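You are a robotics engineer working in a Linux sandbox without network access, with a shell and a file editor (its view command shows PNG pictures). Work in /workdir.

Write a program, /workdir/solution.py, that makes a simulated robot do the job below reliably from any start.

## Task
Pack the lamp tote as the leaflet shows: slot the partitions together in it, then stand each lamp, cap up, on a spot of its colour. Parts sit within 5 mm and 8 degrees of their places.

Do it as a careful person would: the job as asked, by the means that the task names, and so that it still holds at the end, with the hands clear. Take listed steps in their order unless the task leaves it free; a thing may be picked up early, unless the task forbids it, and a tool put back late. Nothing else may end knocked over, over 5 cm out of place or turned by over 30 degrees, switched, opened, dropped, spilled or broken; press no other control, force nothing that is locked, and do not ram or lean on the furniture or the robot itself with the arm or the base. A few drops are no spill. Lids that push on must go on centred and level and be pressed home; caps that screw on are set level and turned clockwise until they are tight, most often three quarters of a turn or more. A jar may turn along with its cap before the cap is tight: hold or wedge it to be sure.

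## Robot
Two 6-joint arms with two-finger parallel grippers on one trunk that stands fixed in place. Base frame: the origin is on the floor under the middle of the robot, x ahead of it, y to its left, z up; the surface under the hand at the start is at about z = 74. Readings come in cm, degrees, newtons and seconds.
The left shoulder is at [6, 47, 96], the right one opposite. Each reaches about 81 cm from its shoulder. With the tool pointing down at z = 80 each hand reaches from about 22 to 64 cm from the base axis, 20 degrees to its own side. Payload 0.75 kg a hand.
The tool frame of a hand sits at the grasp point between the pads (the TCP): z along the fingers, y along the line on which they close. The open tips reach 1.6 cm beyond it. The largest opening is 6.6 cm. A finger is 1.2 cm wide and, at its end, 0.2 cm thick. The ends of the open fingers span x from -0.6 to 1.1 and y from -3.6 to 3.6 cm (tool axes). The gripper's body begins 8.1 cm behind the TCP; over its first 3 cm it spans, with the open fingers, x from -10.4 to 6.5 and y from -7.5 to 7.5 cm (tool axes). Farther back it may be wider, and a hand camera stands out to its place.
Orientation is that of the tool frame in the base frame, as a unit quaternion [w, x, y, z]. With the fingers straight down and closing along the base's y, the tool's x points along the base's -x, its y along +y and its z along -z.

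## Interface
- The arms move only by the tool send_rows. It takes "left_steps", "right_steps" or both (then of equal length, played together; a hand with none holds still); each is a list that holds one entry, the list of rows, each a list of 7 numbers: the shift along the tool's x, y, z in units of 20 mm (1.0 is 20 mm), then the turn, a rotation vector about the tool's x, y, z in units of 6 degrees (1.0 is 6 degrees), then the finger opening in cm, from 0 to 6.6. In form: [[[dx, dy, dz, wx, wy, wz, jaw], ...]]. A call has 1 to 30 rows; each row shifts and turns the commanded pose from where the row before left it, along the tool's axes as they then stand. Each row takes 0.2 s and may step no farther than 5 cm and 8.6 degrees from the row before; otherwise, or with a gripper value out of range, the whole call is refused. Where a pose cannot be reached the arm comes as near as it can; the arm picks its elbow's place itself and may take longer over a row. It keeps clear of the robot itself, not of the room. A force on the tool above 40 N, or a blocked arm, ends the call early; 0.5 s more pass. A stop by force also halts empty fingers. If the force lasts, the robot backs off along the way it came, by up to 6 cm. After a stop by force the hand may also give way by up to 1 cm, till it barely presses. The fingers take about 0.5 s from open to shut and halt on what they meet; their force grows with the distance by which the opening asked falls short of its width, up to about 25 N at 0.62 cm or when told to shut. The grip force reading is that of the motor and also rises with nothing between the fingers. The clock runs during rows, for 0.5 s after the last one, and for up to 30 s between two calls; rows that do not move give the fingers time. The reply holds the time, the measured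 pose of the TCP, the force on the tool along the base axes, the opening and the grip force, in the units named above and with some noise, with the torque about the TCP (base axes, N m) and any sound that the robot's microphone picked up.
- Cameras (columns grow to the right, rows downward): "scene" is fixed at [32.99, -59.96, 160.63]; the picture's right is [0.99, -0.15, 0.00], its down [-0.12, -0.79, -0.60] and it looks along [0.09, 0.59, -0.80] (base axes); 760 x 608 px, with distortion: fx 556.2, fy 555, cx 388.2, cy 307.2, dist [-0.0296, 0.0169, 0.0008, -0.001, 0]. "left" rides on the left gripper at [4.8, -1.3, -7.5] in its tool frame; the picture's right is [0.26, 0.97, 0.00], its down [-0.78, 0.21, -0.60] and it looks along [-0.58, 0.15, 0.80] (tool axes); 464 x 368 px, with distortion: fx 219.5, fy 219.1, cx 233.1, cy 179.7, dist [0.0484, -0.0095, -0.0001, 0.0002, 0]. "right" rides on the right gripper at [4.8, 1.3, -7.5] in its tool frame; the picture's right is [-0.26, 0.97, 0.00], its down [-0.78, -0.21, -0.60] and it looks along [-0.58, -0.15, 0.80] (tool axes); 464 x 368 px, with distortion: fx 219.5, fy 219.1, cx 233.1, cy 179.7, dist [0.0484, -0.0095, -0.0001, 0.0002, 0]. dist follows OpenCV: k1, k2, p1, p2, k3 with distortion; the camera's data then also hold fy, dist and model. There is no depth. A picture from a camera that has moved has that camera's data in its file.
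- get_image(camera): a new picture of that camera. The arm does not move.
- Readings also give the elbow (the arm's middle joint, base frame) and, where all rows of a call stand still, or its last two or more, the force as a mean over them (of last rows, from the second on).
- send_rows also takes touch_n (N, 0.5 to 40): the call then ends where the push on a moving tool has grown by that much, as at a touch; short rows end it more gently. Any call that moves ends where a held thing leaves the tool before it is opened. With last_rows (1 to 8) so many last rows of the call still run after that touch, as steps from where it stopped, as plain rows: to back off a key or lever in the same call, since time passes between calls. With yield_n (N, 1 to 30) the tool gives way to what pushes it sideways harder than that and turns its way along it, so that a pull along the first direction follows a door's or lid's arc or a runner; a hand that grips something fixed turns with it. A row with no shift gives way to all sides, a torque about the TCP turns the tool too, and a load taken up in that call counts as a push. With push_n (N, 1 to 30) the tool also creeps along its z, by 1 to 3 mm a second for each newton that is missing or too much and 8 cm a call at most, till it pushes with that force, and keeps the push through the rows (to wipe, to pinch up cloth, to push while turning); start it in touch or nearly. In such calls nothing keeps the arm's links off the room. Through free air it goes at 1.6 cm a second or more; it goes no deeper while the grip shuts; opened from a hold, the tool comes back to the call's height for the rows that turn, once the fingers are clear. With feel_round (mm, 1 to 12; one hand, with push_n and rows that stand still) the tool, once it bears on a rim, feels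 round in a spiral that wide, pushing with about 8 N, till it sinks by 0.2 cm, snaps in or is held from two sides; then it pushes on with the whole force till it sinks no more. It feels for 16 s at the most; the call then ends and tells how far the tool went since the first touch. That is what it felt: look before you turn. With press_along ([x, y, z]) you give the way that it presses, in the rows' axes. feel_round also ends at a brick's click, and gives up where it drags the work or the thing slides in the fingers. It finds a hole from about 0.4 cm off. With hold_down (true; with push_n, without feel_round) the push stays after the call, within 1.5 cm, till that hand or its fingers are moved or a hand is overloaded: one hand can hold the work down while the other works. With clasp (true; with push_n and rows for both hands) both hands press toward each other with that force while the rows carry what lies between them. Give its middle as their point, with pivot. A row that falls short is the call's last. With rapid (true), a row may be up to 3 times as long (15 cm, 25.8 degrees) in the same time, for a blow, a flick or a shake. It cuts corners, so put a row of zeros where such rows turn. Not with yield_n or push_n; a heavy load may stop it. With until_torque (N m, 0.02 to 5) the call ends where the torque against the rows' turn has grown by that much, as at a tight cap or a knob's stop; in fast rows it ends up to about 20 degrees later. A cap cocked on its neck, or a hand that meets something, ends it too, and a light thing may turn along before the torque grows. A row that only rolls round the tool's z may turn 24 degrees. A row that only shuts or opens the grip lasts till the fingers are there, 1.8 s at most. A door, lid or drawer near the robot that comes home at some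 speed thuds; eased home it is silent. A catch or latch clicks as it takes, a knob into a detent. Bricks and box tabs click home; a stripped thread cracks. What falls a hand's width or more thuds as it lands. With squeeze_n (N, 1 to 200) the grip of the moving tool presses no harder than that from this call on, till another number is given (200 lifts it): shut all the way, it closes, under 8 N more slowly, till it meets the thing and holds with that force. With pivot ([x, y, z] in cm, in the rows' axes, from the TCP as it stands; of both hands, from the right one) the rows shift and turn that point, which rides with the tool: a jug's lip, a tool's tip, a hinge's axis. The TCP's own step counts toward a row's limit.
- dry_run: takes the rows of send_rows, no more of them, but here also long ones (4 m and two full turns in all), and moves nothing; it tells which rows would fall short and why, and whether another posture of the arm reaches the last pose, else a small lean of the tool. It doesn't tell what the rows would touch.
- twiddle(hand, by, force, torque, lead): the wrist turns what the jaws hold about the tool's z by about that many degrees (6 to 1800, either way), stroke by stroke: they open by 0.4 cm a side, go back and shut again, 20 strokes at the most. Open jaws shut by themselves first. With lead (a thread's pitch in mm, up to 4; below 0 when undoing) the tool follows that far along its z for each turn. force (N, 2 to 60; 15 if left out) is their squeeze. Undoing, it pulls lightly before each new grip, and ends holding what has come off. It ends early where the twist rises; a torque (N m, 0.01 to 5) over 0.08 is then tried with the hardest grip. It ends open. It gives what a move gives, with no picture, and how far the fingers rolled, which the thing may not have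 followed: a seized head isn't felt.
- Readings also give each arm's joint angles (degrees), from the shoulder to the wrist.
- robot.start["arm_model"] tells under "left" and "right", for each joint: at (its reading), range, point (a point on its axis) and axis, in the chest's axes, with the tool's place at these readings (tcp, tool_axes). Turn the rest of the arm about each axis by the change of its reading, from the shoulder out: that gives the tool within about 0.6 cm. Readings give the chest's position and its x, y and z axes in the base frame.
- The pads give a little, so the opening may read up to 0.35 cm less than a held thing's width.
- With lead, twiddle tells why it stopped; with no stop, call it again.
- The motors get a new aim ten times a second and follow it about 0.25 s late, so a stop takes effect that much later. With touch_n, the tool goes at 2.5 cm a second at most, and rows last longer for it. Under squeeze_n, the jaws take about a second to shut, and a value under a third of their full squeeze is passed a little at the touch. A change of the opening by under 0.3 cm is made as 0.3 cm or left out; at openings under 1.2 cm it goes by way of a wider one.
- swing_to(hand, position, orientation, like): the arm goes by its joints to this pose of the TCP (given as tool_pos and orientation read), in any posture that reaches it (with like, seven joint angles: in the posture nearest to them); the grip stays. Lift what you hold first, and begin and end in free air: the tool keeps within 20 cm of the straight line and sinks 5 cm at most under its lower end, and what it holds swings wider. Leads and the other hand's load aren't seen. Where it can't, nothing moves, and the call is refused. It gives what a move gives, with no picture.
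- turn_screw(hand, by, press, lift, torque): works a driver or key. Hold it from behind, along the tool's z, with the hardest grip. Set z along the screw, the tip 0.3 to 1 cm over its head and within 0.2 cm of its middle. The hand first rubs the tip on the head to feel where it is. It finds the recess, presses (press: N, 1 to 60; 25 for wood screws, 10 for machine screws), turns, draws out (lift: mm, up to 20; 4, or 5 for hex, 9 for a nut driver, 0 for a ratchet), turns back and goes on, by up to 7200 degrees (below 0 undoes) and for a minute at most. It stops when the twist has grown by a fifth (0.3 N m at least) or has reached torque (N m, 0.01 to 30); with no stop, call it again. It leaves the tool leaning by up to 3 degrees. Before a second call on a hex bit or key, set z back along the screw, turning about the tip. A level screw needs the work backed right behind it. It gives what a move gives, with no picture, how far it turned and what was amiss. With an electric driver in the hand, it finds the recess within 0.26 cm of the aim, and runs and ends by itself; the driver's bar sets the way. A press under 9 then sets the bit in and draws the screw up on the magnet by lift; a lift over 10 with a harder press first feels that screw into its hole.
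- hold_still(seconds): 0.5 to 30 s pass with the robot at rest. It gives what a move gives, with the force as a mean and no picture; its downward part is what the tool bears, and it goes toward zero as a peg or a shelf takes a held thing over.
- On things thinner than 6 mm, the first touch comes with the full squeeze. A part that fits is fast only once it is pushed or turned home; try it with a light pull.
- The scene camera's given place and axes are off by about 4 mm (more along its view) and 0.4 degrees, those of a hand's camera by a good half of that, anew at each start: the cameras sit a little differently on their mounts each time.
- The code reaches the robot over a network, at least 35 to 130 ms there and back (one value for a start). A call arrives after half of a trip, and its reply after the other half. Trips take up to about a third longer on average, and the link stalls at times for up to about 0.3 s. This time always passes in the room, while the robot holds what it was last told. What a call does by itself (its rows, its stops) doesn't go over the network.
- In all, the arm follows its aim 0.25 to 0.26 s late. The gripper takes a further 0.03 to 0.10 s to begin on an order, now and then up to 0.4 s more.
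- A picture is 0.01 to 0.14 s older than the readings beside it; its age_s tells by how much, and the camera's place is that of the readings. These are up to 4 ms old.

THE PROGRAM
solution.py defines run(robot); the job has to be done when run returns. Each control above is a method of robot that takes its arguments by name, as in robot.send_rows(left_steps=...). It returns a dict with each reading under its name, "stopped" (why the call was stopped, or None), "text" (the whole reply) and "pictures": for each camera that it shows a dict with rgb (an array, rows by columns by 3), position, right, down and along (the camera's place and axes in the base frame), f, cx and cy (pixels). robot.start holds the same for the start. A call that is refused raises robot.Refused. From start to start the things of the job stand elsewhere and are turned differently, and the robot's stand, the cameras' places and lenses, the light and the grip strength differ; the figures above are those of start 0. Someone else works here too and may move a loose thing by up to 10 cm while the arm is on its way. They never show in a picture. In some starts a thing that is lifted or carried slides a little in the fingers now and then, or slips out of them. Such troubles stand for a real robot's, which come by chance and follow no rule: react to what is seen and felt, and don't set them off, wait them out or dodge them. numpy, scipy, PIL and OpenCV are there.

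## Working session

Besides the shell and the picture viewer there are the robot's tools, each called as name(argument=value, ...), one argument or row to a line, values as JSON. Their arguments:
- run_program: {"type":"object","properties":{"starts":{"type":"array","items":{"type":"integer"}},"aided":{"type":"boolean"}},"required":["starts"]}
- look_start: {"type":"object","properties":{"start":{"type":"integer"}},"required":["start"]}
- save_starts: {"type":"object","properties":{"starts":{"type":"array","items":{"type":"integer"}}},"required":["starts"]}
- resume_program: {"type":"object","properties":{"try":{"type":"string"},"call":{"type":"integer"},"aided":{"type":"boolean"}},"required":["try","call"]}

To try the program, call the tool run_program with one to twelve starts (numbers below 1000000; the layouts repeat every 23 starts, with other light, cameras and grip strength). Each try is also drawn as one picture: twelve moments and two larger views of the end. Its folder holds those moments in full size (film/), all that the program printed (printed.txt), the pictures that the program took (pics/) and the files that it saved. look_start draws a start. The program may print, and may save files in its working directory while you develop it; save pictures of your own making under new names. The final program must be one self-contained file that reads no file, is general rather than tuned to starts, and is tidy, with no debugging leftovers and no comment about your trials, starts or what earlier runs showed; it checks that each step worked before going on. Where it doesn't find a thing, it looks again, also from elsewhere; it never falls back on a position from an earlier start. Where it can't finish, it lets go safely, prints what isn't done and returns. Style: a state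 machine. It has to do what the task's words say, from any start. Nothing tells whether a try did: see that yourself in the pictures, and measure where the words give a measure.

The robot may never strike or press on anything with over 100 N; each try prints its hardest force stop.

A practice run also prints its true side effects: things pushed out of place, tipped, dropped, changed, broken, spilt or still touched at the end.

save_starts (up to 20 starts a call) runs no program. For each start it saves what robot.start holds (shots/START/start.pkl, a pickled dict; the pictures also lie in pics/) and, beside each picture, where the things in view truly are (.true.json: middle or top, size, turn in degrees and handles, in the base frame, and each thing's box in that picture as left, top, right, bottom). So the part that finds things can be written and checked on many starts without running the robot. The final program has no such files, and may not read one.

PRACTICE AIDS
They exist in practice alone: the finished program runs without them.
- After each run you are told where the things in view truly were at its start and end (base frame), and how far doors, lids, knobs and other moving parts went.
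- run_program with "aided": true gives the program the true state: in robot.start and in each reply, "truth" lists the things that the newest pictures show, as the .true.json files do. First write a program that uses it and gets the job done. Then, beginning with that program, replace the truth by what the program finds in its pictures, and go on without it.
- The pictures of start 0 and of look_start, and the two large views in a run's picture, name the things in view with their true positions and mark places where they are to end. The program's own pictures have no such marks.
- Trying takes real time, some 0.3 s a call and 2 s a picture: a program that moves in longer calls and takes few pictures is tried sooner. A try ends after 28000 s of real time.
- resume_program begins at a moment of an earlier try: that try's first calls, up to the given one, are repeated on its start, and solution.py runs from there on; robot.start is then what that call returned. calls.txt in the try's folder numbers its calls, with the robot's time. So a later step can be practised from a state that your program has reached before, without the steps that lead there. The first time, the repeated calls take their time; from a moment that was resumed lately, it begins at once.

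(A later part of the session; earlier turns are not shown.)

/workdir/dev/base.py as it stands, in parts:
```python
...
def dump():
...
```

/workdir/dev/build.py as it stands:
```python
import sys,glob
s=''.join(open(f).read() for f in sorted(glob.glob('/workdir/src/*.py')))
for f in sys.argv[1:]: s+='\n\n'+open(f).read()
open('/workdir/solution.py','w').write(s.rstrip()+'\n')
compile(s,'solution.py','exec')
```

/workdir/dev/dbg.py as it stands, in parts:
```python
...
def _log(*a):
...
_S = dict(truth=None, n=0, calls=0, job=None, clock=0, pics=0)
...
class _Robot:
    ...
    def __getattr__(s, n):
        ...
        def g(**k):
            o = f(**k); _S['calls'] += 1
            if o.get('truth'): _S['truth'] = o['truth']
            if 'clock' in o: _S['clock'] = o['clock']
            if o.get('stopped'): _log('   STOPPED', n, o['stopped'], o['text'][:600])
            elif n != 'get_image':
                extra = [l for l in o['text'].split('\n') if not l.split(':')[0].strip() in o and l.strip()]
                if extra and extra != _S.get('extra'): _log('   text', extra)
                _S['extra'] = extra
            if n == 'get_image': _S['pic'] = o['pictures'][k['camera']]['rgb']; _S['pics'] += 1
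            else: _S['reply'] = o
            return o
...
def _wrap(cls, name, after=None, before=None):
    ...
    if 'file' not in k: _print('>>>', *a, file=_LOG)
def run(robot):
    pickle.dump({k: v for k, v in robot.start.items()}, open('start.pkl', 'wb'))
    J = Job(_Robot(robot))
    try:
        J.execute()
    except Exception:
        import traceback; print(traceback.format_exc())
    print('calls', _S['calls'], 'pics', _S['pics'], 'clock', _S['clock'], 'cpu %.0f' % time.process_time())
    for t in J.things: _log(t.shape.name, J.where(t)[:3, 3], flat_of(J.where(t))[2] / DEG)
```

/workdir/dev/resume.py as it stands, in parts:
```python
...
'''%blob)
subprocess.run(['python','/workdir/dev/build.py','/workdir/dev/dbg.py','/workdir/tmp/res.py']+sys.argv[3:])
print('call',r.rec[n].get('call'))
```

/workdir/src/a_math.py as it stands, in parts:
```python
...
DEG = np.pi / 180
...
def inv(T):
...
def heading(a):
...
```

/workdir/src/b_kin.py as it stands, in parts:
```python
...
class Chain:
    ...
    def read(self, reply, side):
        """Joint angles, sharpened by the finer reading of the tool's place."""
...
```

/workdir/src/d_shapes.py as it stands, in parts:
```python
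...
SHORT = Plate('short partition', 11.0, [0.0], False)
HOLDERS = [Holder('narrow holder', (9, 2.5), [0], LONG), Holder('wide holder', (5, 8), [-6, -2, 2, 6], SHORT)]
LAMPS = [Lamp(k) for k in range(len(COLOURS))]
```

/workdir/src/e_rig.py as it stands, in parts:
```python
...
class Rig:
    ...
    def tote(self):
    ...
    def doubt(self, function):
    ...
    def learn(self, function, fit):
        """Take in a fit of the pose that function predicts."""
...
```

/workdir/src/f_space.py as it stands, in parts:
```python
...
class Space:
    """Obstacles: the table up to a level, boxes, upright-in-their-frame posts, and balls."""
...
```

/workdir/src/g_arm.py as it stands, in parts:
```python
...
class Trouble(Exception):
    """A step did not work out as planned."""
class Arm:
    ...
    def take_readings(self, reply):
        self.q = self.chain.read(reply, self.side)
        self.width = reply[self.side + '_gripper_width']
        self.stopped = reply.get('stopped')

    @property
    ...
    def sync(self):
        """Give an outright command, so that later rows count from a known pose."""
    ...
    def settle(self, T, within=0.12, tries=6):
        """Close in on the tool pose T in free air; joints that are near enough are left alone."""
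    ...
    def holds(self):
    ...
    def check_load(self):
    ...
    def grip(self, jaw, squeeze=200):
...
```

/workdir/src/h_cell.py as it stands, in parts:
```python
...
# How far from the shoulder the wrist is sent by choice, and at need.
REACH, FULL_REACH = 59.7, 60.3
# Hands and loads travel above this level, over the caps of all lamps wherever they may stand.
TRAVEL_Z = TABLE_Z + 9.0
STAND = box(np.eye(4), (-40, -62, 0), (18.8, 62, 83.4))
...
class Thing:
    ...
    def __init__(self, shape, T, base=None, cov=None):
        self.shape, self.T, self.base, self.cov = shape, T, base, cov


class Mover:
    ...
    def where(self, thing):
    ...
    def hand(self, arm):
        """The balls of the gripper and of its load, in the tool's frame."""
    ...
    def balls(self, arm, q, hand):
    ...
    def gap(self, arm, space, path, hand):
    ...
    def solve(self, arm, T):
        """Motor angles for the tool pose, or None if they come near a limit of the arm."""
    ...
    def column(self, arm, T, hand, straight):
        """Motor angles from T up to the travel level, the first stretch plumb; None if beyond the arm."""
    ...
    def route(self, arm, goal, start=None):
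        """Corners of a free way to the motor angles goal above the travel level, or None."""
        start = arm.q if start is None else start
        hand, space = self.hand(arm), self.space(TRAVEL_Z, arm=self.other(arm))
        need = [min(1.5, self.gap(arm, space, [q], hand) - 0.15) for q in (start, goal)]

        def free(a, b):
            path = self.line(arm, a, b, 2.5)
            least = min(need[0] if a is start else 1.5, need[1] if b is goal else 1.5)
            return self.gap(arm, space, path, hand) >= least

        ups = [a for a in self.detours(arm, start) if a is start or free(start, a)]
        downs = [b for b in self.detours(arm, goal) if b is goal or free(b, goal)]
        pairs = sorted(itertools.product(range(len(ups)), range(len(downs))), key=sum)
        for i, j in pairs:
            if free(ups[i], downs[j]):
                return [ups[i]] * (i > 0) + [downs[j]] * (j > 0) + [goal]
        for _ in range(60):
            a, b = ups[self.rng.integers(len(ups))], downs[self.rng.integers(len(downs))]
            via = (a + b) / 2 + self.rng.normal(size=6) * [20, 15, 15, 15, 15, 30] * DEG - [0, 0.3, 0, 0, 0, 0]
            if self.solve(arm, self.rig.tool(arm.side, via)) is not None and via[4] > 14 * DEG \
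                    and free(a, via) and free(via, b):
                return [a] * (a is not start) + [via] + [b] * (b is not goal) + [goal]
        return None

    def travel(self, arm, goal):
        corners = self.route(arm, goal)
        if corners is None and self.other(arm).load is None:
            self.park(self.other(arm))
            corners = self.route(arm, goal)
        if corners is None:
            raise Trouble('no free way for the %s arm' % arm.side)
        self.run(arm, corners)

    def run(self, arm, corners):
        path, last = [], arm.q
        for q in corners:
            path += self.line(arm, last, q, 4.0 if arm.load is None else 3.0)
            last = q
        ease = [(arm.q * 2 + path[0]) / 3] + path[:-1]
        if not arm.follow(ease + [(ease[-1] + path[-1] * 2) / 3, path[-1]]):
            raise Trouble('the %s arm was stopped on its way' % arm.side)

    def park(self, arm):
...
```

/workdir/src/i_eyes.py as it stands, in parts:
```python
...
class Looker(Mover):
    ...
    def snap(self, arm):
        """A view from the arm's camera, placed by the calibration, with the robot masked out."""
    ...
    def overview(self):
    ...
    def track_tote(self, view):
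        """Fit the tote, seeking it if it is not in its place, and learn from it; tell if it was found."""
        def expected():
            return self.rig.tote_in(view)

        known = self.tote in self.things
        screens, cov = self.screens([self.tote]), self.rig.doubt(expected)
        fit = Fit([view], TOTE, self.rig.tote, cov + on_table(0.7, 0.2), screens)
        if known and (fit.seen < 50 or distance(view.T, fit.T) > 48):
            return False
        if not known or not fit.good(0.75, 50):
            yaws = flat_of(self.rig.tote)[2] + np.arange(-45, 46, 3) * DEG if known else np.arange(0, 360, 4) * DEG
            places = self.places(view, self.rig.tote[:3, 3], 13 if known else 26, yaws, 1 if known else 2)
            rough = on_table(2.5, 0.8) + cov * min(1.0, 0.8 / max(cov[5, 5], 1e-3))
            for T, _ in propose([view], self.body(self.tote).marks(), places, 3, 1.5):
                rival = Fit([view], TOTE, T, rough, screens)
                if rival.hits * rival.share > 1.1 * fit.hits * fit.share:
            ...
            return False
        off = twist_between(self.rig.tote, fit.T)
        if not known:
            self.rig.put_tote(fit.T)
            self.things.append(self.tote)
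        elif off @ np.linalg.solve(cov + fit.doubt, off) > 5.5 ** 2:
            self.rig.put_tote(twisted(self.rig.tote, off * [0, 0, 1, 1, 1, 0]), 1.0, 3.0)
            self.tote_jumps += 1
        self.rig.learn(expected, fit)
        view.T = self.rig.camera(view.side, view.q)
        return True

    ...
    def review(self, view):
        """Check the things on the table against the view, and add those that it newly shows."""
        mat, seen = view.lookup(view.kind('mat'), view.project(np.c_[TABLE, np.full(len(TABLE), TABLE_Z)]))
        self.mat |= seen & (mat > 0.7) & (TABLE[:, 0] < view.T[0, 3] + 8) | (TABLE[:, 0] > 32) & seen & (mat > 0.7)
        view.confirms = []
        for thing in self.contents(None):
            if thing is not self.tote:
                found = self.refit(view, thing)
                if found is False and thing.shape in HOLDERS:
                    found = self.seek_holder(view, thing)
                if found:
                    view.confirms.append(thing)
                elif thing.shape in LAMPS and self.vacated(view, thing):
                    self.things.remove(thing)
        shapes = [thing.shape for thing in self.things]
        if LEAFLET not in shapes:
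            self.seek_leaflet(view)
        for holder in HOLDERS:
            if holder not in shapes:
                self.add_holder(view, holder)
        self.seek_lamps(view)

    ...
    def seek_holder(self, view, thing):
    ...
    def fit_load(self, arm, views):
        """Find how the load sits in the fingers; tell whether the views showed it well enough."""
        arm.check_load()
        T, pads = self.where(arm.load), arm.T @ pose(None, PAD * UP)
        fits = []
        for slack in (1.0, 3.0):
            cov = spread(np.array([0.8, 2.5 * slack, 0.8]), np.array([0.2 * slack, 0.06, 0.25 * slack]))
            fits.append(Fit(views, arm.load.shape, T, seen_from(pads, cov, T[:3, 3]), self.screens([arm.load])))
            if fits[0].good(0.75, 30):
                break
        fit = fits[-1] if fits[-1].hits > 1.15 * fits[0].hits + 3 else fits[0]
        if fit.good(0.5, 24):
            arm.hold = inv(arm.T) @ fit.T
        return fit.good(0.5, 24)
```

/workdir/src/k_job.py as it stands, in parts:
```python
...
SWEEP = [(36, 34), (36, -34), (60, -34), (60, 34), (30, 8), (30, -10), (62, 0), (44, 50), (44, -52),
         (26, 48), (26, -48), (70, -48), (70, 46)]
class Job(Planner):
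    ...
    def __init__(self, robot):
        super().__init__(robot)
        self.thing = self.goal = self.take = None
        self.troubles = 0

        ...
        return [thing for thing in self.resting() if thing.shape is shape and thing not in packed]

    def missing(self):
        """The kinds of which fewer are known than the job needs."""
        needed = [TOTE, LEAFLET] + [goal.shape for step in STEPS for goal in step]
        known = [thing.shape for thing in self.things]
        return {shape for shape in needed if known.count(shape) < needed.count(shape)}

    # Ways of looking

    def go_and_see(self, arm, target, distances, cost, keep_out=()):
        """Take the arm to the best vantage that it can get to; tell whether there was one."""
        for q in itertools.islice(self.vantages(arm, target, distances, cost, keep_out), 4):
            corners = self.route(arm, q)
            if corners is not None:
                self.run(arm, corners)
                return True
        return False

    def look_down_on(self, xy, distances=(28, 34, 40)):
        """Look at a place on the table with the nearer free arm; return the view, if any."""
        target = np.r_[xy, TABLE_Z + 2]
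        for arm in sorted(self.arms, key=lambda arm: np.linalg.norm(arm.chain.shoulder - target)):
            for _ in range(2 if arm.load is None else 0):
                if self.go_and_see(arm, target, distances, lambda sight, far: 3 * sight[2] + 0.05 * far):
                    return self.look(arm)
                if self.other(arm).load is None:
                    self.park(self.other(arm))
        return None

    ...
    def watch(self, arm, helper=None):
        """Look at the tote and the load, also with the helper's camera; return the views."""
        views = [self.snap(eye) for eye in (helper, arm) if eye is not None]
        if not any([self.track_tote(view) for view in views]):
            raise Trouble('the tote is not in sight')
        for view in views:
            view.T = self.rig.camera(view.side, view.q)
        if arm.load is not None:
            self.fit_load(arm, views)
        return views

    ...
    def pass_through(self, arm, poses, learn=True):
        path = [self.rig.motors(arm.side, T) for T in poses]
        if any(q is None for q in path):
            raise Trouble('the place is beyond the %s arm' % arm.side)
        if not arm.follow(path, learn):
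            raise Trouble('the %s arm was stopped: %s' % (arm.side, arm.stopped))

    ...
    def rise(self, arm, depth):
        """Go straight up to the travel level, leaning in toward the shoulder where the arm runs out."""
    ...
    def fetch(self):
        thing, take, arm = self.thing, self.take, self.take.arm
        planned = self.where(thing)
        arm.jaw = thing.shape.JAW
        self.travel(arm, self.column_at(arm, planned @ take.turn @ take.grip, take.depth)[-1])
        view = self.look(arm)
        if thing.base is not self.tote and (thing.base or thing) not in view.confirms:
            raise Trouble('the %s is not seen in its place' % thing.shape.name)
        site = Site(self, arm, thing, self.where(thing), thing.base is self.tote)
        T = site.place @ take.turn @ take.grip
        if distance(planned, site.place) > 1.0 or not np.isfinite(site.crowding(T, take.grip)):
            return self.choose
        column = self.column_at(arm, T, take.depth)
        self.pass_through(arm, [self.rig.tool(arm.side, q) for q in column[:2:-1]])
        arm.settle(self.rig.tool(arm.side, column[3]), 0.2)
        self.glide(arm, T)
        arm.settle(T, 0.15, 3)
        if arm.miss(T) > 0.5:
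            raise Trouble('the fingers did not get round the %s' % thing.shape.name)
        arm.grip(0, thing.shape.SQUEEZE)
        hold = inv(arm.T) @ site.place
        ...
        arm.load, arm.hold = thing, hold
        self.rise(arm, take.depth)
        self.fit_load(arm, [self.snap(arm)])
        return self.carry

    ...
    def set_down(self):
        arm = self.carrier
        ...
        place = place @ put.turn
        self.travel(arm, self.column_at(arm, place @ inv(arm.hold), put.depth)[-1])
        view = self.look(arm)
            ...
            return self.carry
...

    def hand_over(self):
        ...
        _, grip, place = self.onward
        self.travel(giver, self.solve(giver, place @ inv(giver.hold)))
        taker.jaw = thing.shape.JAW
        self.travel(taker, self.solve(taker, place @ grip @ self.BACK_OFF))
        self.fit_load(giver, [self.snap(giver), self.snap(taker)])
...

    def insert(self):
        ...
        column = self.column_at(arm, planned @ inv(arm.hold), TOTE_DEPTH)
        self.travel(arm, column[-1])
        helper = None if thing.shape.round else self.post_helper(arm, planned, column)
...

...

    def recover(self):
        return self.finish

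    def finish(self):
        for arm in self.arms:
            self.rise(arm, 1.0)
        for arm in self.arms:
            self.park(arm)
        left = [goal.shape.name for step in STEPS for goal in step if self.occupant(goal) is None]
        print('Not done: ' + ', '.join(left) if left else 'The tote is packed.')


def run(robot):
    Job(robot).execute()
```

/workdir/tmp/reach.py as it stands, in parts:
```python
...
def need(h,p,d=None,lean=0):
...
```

```bash
cd /workdir; python - <<'E'
import re
s=open('src/g_arm.py').read()
s=s.replace("        self.stopped = reply.get('stopped')\n","        self.stopped = reply.get('stopped') or ('out of reach' if 'out of reach' in reply['text'] else None)\n")
open('src/g_arm.py','w').write(s)

s=open('src/h_cell.py').read()
s=s.replace('''        need = [min(1.5, self.gap(arm, space, [q], hand) - 0.15) for q in (start, goal)]
''','''        need = [min(1.5, self.gap(arm, space, [q], hand) - 0.15) for q in (start, goal)]
        if need[1] < -0.6:
            return None
''')
a=s.index('    def travel('); b=s.index('    def run(')
s=s[:a]+'''    def travel(self, arm, column):
        """Go to the last of these motor angles, with the other arm out of the way of all of them."""
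        other = self.other(arm)
        crowded = self.gap(arm, Space(0, balls=self.balls(other, other.q, self.hand(other))), column, self.hand(arm)) < 2.5
        corners = None if crowded else self.route(arm, column[-1])
        if corners is None:
            self.park(other)
        self.run(arm, corners or self.route(arm, column[-1]))

'''+s[b:]
s=s.replace('''    def run(self, arm, corners):
        path''','''    def run(self, arm, corners):
        if corners is None:
            raise Trouble('there is no free way for the %s arm' % arm.side)
        path''')
s=s.replace("raise Trouble('the %s arm was stopped on its way' % arm.side)","raise Trouble('the %s arm was stopped: %s' % (arm.side, arm.stopped))")
s=s.replace('''        corners = self.route(arm, goal)
        if corners is not None:
            self.run(arm, corners)
''','''        corners = self.route(arm, goal)
        if corners is not None and abs(goal - arm.q).max() > 3 * DEG:
            self.run(arm, corners)
''')
s=s.replace("self.shape, self.T, self.base, self.cov = shape, T, base, cov\n","self.shape, self.T, self.base, self.cov = shape, T, base, cov\n        self.doubted = False\n")
s=s.replace("REACH, FULL_REACH = 59.7, 60.3\n","REACH, FULL_REACH = 59.7, 60.3\nOPEN = 6.6\n")
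open('src/h_cell.py','w').write(s)

s=open('src/i_eyes.py').read()
s=s.replace('''                if found is False and thing.shape in HOLDERS:
                    found = self.seek_holder(view, thing)
                if found:
''','''                if thing.shape in HOLDERS and (found is False or thing.doubted):
                    found = self.seek_holder(view, thing)
                if found:
                    thing.doubted = False
''')
s=s.replace("        if known and (fit.seen < 50 or","        if known and not self.tote.doubted and (fit.seen < 50 or")
s=s.replace('''        self.rig.learn(expected, fit)
''','''        self.rig.learn(expected, fit)
        self.tote.doubted = False
''')
open('src/i_eyes.py','w').write(s)

s=open('src/k_job.py').read()
s=s.replace("known = [thing.shape for thing in self.things]\n        return {shape for shape in needed if known.count(shape) < needed.count(shape)}",
"known = [thing.shape for thing in self.things if not thing.doubted and not (thing.base and thing.base.doubted)]\n        return {shape for shape in needed if known.count(shape) < needed.count(shape)}")
s=s.replace('''tell whether there was one."""
''','''tell whether there was one."""
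        arm.jaw = OPEN
''')
s=s.replace('''                if self.other(arm).load is None:
                    self.park(self.other(arm))
''','''                self.park(self.other(arm))
''')
s=s.replace('''            raise Trouble('the tote is not in sight')''','''            self.doubt(self.tote)''')
s=s.replace('''    # Ways of looking
''','''    def doubt(self, thing):
        """Give up on where a thing was thought to be, and note where to start looking for it."""
        self.hint = self.where(thing)[:2, 3]
        if thing.shape in LAMPS:
            self.things.remove(thing)
        else:
            (thing.base or thing).doubted = True
        raise Trouble('the %s is not seen in its place' % thing.shape.name)

    # Ways of looking
''')
s=s.replace("            raise Trouble('the %s is not seen in its place' % thing.shape.name)\n        site","            self.doubt(thing)\n        site")
s=s.replace("self.thing = self.goal = self.take = None\n","self.thing = self.goal = self.take = self.put = self.onward = None\n        self.hint = np.array([42.0, 0.0])\n")
s=s.replace("take.depth)[-1])","take.depth))").replace("put.depth)[-1])","put.depth))").replace("self.travel(arm, column[-1])","self.travel(arm, column)")
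s=s.replace("self.travel(giver, self.solve(giver, place @ inv(giver.hold)))","self.travel(giver, [self.solve(giver, place @ inv(giver.hold))])")
s=s.replace("self.travel(taker, self.solve(taker, place @ grip @ self.BACK_OFF))","self.run(taker, self.route(taker, self.solve(taker, place @ grip @ self.BACK_OFF)))")
s=s.replace("        arm.settle(T, 0.15, 3)\n","        arm.settle(T, 0.3, 4)\n")
s=s.replace('''        self.rise(arm, take.depth)
        self.fit_load(arm, [self.snap(arm)])
''','''        arm.check_load()
        self.rise(arm, take.depth)
        self.fit_load(arm, [self.snap(arm)])
''')
s=s.replace('''    def recover(self):
        return self.finish
''','''    def recover(self):
        for arm in self.arms:
            arm.sync()
            if arm.load is not None and not arm.holds():
                self.hint = self.where(arm.load)[:2, 3]
                self.things.remove(arm.load)
                arm.load = None
            if arm.load is None and arm.width < SHORT.JAW - 0.5:
                arm.grip(SHORT.JAW)
            self.rise(arm, 0.3)
        return self.search if self.missing() else self.carry if self.carrier else self.choose

    def search(self):
        around = [self.hint + 11 * heading(a)[:2] for a in np.arange(4) * np.pi / 2]
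        for xy in [self.hint, None] + around + SWEEP:
            if xy is None:
                self.review(self.overview())
            else:
                self.look_down_on(xy)
            if not self.missing():
                return self.carry if self.carrier else self.choose
        return self.finish
''')
open('src/k_job.py','w').write(s)
s=open('dev/dbg.py').read()
s=s.replace("            if o.get('stopped'): _log(","            if o.get('stopped') or 'out of reach' in o['text']: _log(").replace("o['text'][:600])","[l for l in o['text'].split('\\n') if l.split(':')[0].strip() not in o])")
s+='''
_FOL = open('follow.pkl', 'wb')
def _fb(a, path, learn=True): _S['fb'] = (a.q.copy(), None if a.order is None else a.order.copy(), a.lean.copy(), a.trim.copy(), _S['clock'])
def _fa(a, r, path, learn=True): pickle.dump((a.side, _S['fb'], np.array(path), a.order, a.q.copy(), learn, a.load is not None, _S['clock']), _FOL); _FOL.flush()
_wrap(Arm, 'follow', _fa, _fb)
'''
open('dev/dbg.py','w').write(s)
E
python dev/build.py dev/dbg.py
```

```text
(no output)
```

run_program(
  starts=[0,2],
  aided=true,
)

```text
start 0: the program ran to its end; ended at 592 s after 411 calls; force stops 0; side effects: lt red2 is still touched; picture: runs/011_start0/film.png
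truly, at the start (base frame, cm): grey lamp tote middle [44.1, 0.8, 76.7], turned -87.0 degrees; long partition middle [59.1, -1.5, 77.3], turned -82.0 degrees; short partition middle [58.4, -21.7, 77.3], turned -1.0 degrees; short partition middle [58.3, -25.7, 77.3], turned -1.0 degrees; short partition middle [58.1, -29.7, 77.3], turned -1.0 degrees; short partition middle [58.0, -33.7, 77.3], turned -1.0 degrees; red reflector lamp middle [63.9, 23.2, 77.8], turned -118.0 degrees; red reflector lamp middle [39.2, -37.5, 77.8], turned 31.0 degrees; yellow reflector lamp middle [32.3, 32.7, 77.8], turned -89.0 degrees; yellow reflector lamp middle [57.2, 32.2, 77.8], turned 77.0 degrees; green reflector lamp middle [40.8, -22.6, 77.8], turned -12.0 degrees; green reflector lamp middle [48.8, 24.9, 77.8], turned -42.0 degrees; blue reflector lamp middle [30.7, 25.2, 77.8], turned 18.0 degrees; blue reflector lamp middle [28.8, -17.8, 77.8], turned 33.0 degrees; white reflector lamp middle [40.1, 44.1, 77.8], turned 73.0 degrees; white reflector lamp middle [30.5, 9.3, 77.8], turned -66.0 degrees
truly, at the end (base frame, cm): grey lamp tote middle [44.1, 0.7, 76.7], turned -87.0 degrees; long partition middle [44.0, 0.6, 76.9], turned -87.0 degrees; short partition middle [44.2, -2.3, 76.9], turned 2.0 degrees; short partition middle [43.6, 9.1, 76.9], turned -177.0 degrees; short partition middle [43.9, 3.4, 76.9], turned 3.0 degrees; short partition middle [44.5, -8.0, 76.9], turned 3.0 degrees; red reflector lamp middle [63.9, 23.2, 77.8], turned -118.0 degrees; red reflector lamp middle [32.3, -50.5, 99.0], turned -50.0 degrees; yellow reflector lamp middle [32.3, 32.7, 77.8], turned -89.0 degrees; yellow reflector lamp middle [57.2, 32.2, 77.8], turned 77.0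 degrees; green reflector lamp middle [40.8, -22.6, 77.8], turned -12.0 degrees; green reflector lamp middle [48.8, 24.9, 77.8], turned -42.0 degrees; blue reflector lamp middle [30.7, 25.2, 77.8], turned 18.0 degrees; blue reflector lamp middle [28.8, -17.8, 77.8], turned 33.0 degrees; white reflector lamp middle [40.1, 44.1, 77.8], turned 73.0 degrees; white reflector lamp middle [30.5, 9.3, 77.8], turned -66.0 degrees
Trouble in insert: the tote is not seen in its place
Trouble in insert: the tote is not seen in its place
Trouble in insert: the tote is not seen in its place
Trouble in insert: the tote is not seen in its place
Trouble in insert: the tote is not seen in its place
Trouble in insert: the tote is not seen in its place
Trouble in insert: the tote is not seen in its place
Trouble in insert: the tote is not seen in its place
Trouble in insert: the tote is not seen in its place
Trouble in insert: the tote is not seen in its place
Trouble in insert: the tote is not seen in its place
Trouble in insert: the tote is not seen in its place
Trouble in insert: the tote is not seen in its place
Trouble in insert: the tote is not seen in its place
Trouble in insert: the tote is not seen in its place
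Trouble in insert: the tote is not seen in its place
Trouble in insert: the tote is not seen in its place
Trouble in insert: the tote is not seen in its place
Trouble in insert: the tote is not seen in its place
Trouble in insert: the tote is not seen in its place
Trouble in insert: the tote is not seen in its place
Trouble in insert: the tote is not seen in its place
Trouble in insert: the tote is not seen in its place
Trouble in insert: the tote is not seen in its place
Trouble in insert: the tote is not seen in its place
Not done: red lamp, red lamp, yellow lamp, yellow lamp, green lamp, green lamp, blue lamp, blue lamp, white lamp, white lamp
calls 411 pics 128 clock 591.6 cpu 49

start 2: the program ran to its end; ended at 21 s after 52 calls; force stops 0; side effects: none; picture: runs/011_start2/film.png
truly, at the start (base frame, cm): grey lamp tote middle [41.4, -3.5, 76.7], turned -101.0 degrees; long partition middle [59.0, -4.7, 77.3], turned -89.0 degrees; short partition middle [52.7, -25.9, 77.3], turned -6.0 degrees; short partition middle [52.3, -29.9, 77.3], turned -6.0 degrees; short partition middle [51.9, -33.9, 77.3], turned -6.0 degrees; short partition middle [51.5, -37.9, 77.3], turned -6.0 degrees; red reflector lamp middle [49.4, 20.3, 77.8], turned -169.0 degrees; red reflector lamp middle [41.2, -34.8, 77.8], turned -80.0 degrees; yellow reflector lamp middle [58.7, 36.6, 77.8], turned -12.0 degrees; yellow reflector lamp middle [30.1, 35.0, 77.8], turned 28.0 degrees; green reflector lamp middle [33.2, -33.1, 77.8], turned 80.0 degrees; green reflector lamp middle [39.8, 25.8, 77.8], turned -99.0 degrees; blue reflector lamp middle [34.4, 17.1, 77.8], turned 157.0 degrees; blue reflector lamp middle [28.7, -24.7, 77.8], turned 70.0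 degrees; white reflector lamp middle [60.2, 25.5, 77.8], turned -120.0 degrees; white reflector lamp middle [28.2, 1.8, 77.8], turned 83.0 degrees
truly, at the end (base frame, cm): grey lamp tote middle [41.4, -3.5, 76.7], turned -101.0 degrees; long partition middle [59.0, -4.7, 77.3], turned -89.0 degrees; short partition middle [52.7, -25.9, 77.3], turned -6.0 degrees; short partition middle [52.3, -29.9, 77.3], turned -6.0 degrees; short partition middle [51.9, -33.9, 77.3], turned -6.0 degrees; short partition middle [51.5, -37.9, 77.3], turned -6.0 degrees; red reflector lamp middle [49.4, 20.3, 77.8], turned -169.0 degrees; red reflector lamp middle [41.2, -34.8, 77.8], turned -80.0 degrees; yellow reflector lamp middle [58.7, 36.6, 77.8], turned -12.0 degrees; yellow reflector lamp middle [30.1, 35.0, 77.8], turned 28.0 degrees; green reflector lamp middle [33.2, -33.1, 77.8], turned 80.0 degrees; green reflector lamp middle [39.8, 25.8, 77.8], turned -99.0 degrees; blue reflector lamp middle [34.4, 17.1, 77.8], turned 157.0 degrees; blue reflector lamp middle [28.7, -24.7, 77.8], turned 70.0 degrees; white reflector lamp middle [60.2, 25.5, 77.8], turned -120.0 degrees; white reflector lamp middle [28.2, 1.8, 77.8], turned 83.0 degrees
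Trouble in calibrate: 6.61 is not a number from 0 to 6.6
Trouble in recover: 6.61 is not a number from 0 to 6.6
Trouble in recover: 6.61 is not a number from 0 to 6.6
Trouble in recover: 6.61 is not a number from 0 to 6.6
Trouble in recover: 6.61 is not a number from 0 to 6.6
Trouble in recover: 6.61 is not a number from 0 to 6.6
Trouble in recover: 6.61 is not a number from 0 to 6.6
Trouble in recover: 6.61 is not a number from 0 to 6.6
Trouble in recover: 6.61 is not a number from 0 to 6.6
Trouble in recover: 6.61 is not a number from 0 to 6.6
Trouble in recover: 6.61 is not a number from 0 to 6.6
Trouble in recover: 6.61 is not a number from 0 to 6.6
Trouble in recover: 6.61 is not a number from 0 to 6.6
Trouble in recover: 6.61 is not a number from 0 to 6.6
Trouble in recover: 6.61 is not a number from 0 to 6.6
Trouble in recover: 6.61 is not a number from 0 to 6.6
Trouble in recover: 6.61 is not a number from 0 to 6.6
Trouble in recover: 6.61 is not a number from 0 to 6.6
Trouble in recover: 6.61 is not a number from 0 to 6.6
Trouble in recover: 6.61 is not a number from 0 to 6.6
Trouble in recover: 6.61 is not a number from 0 to 6.6
Trouble in recover: 6.61 is not a number from 0 to 6.6
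Trouble in recover: 6.61 is not a number from 0 to 6.6
Trouble in recover: 6.61 is not a number from 0 to 6.6
Trouble in recover: 6.61 is not a number from 0 to 6.6
Trouble in finish: 6.61 is not a number from 0 to 6.6
calls 26 pics 1 clock 21.2 cpu 1
```

```bash
cd /workdir; ls; wc -l src/*.py dev/*.py; ls runs; nproc
```

```text
dev
pics
runs
shots
solution.py
src
start0
tmp
   107 src/a_math.py
    85 src/b_kin.py
   310 src/c_view.py
   292 src/d_shapes.py
   100 src/e_rig.py
    62 src/f_space.py
   121 src/g_arm.py
   196 src/h_cell.py
   207 src/i_eyes.py
   168 src/j_plan.py
   402 src/k_job.py
    14 dev/base.py
     5 dev/build.py
    20 dev/cam0.py
    93 dev/dbg.py
    37 dev/e1.py
    27 dev/e2.py
    18 dev/e3.py
     4 dev/kin.py
    56 dev/lib.py
    15 dev/mont.py
    61 dev/p1.py
    22 dev/p2.py
    45 dev/plantest.py
    23 dev/resume.py
     7 dev/show.py
  2497 total
003_start0
004_start0
004_start10
004_start17
005_start2
006_start0
007_start0
008_start0
009_start0
010_start0
011_start0
011_start2
2
```

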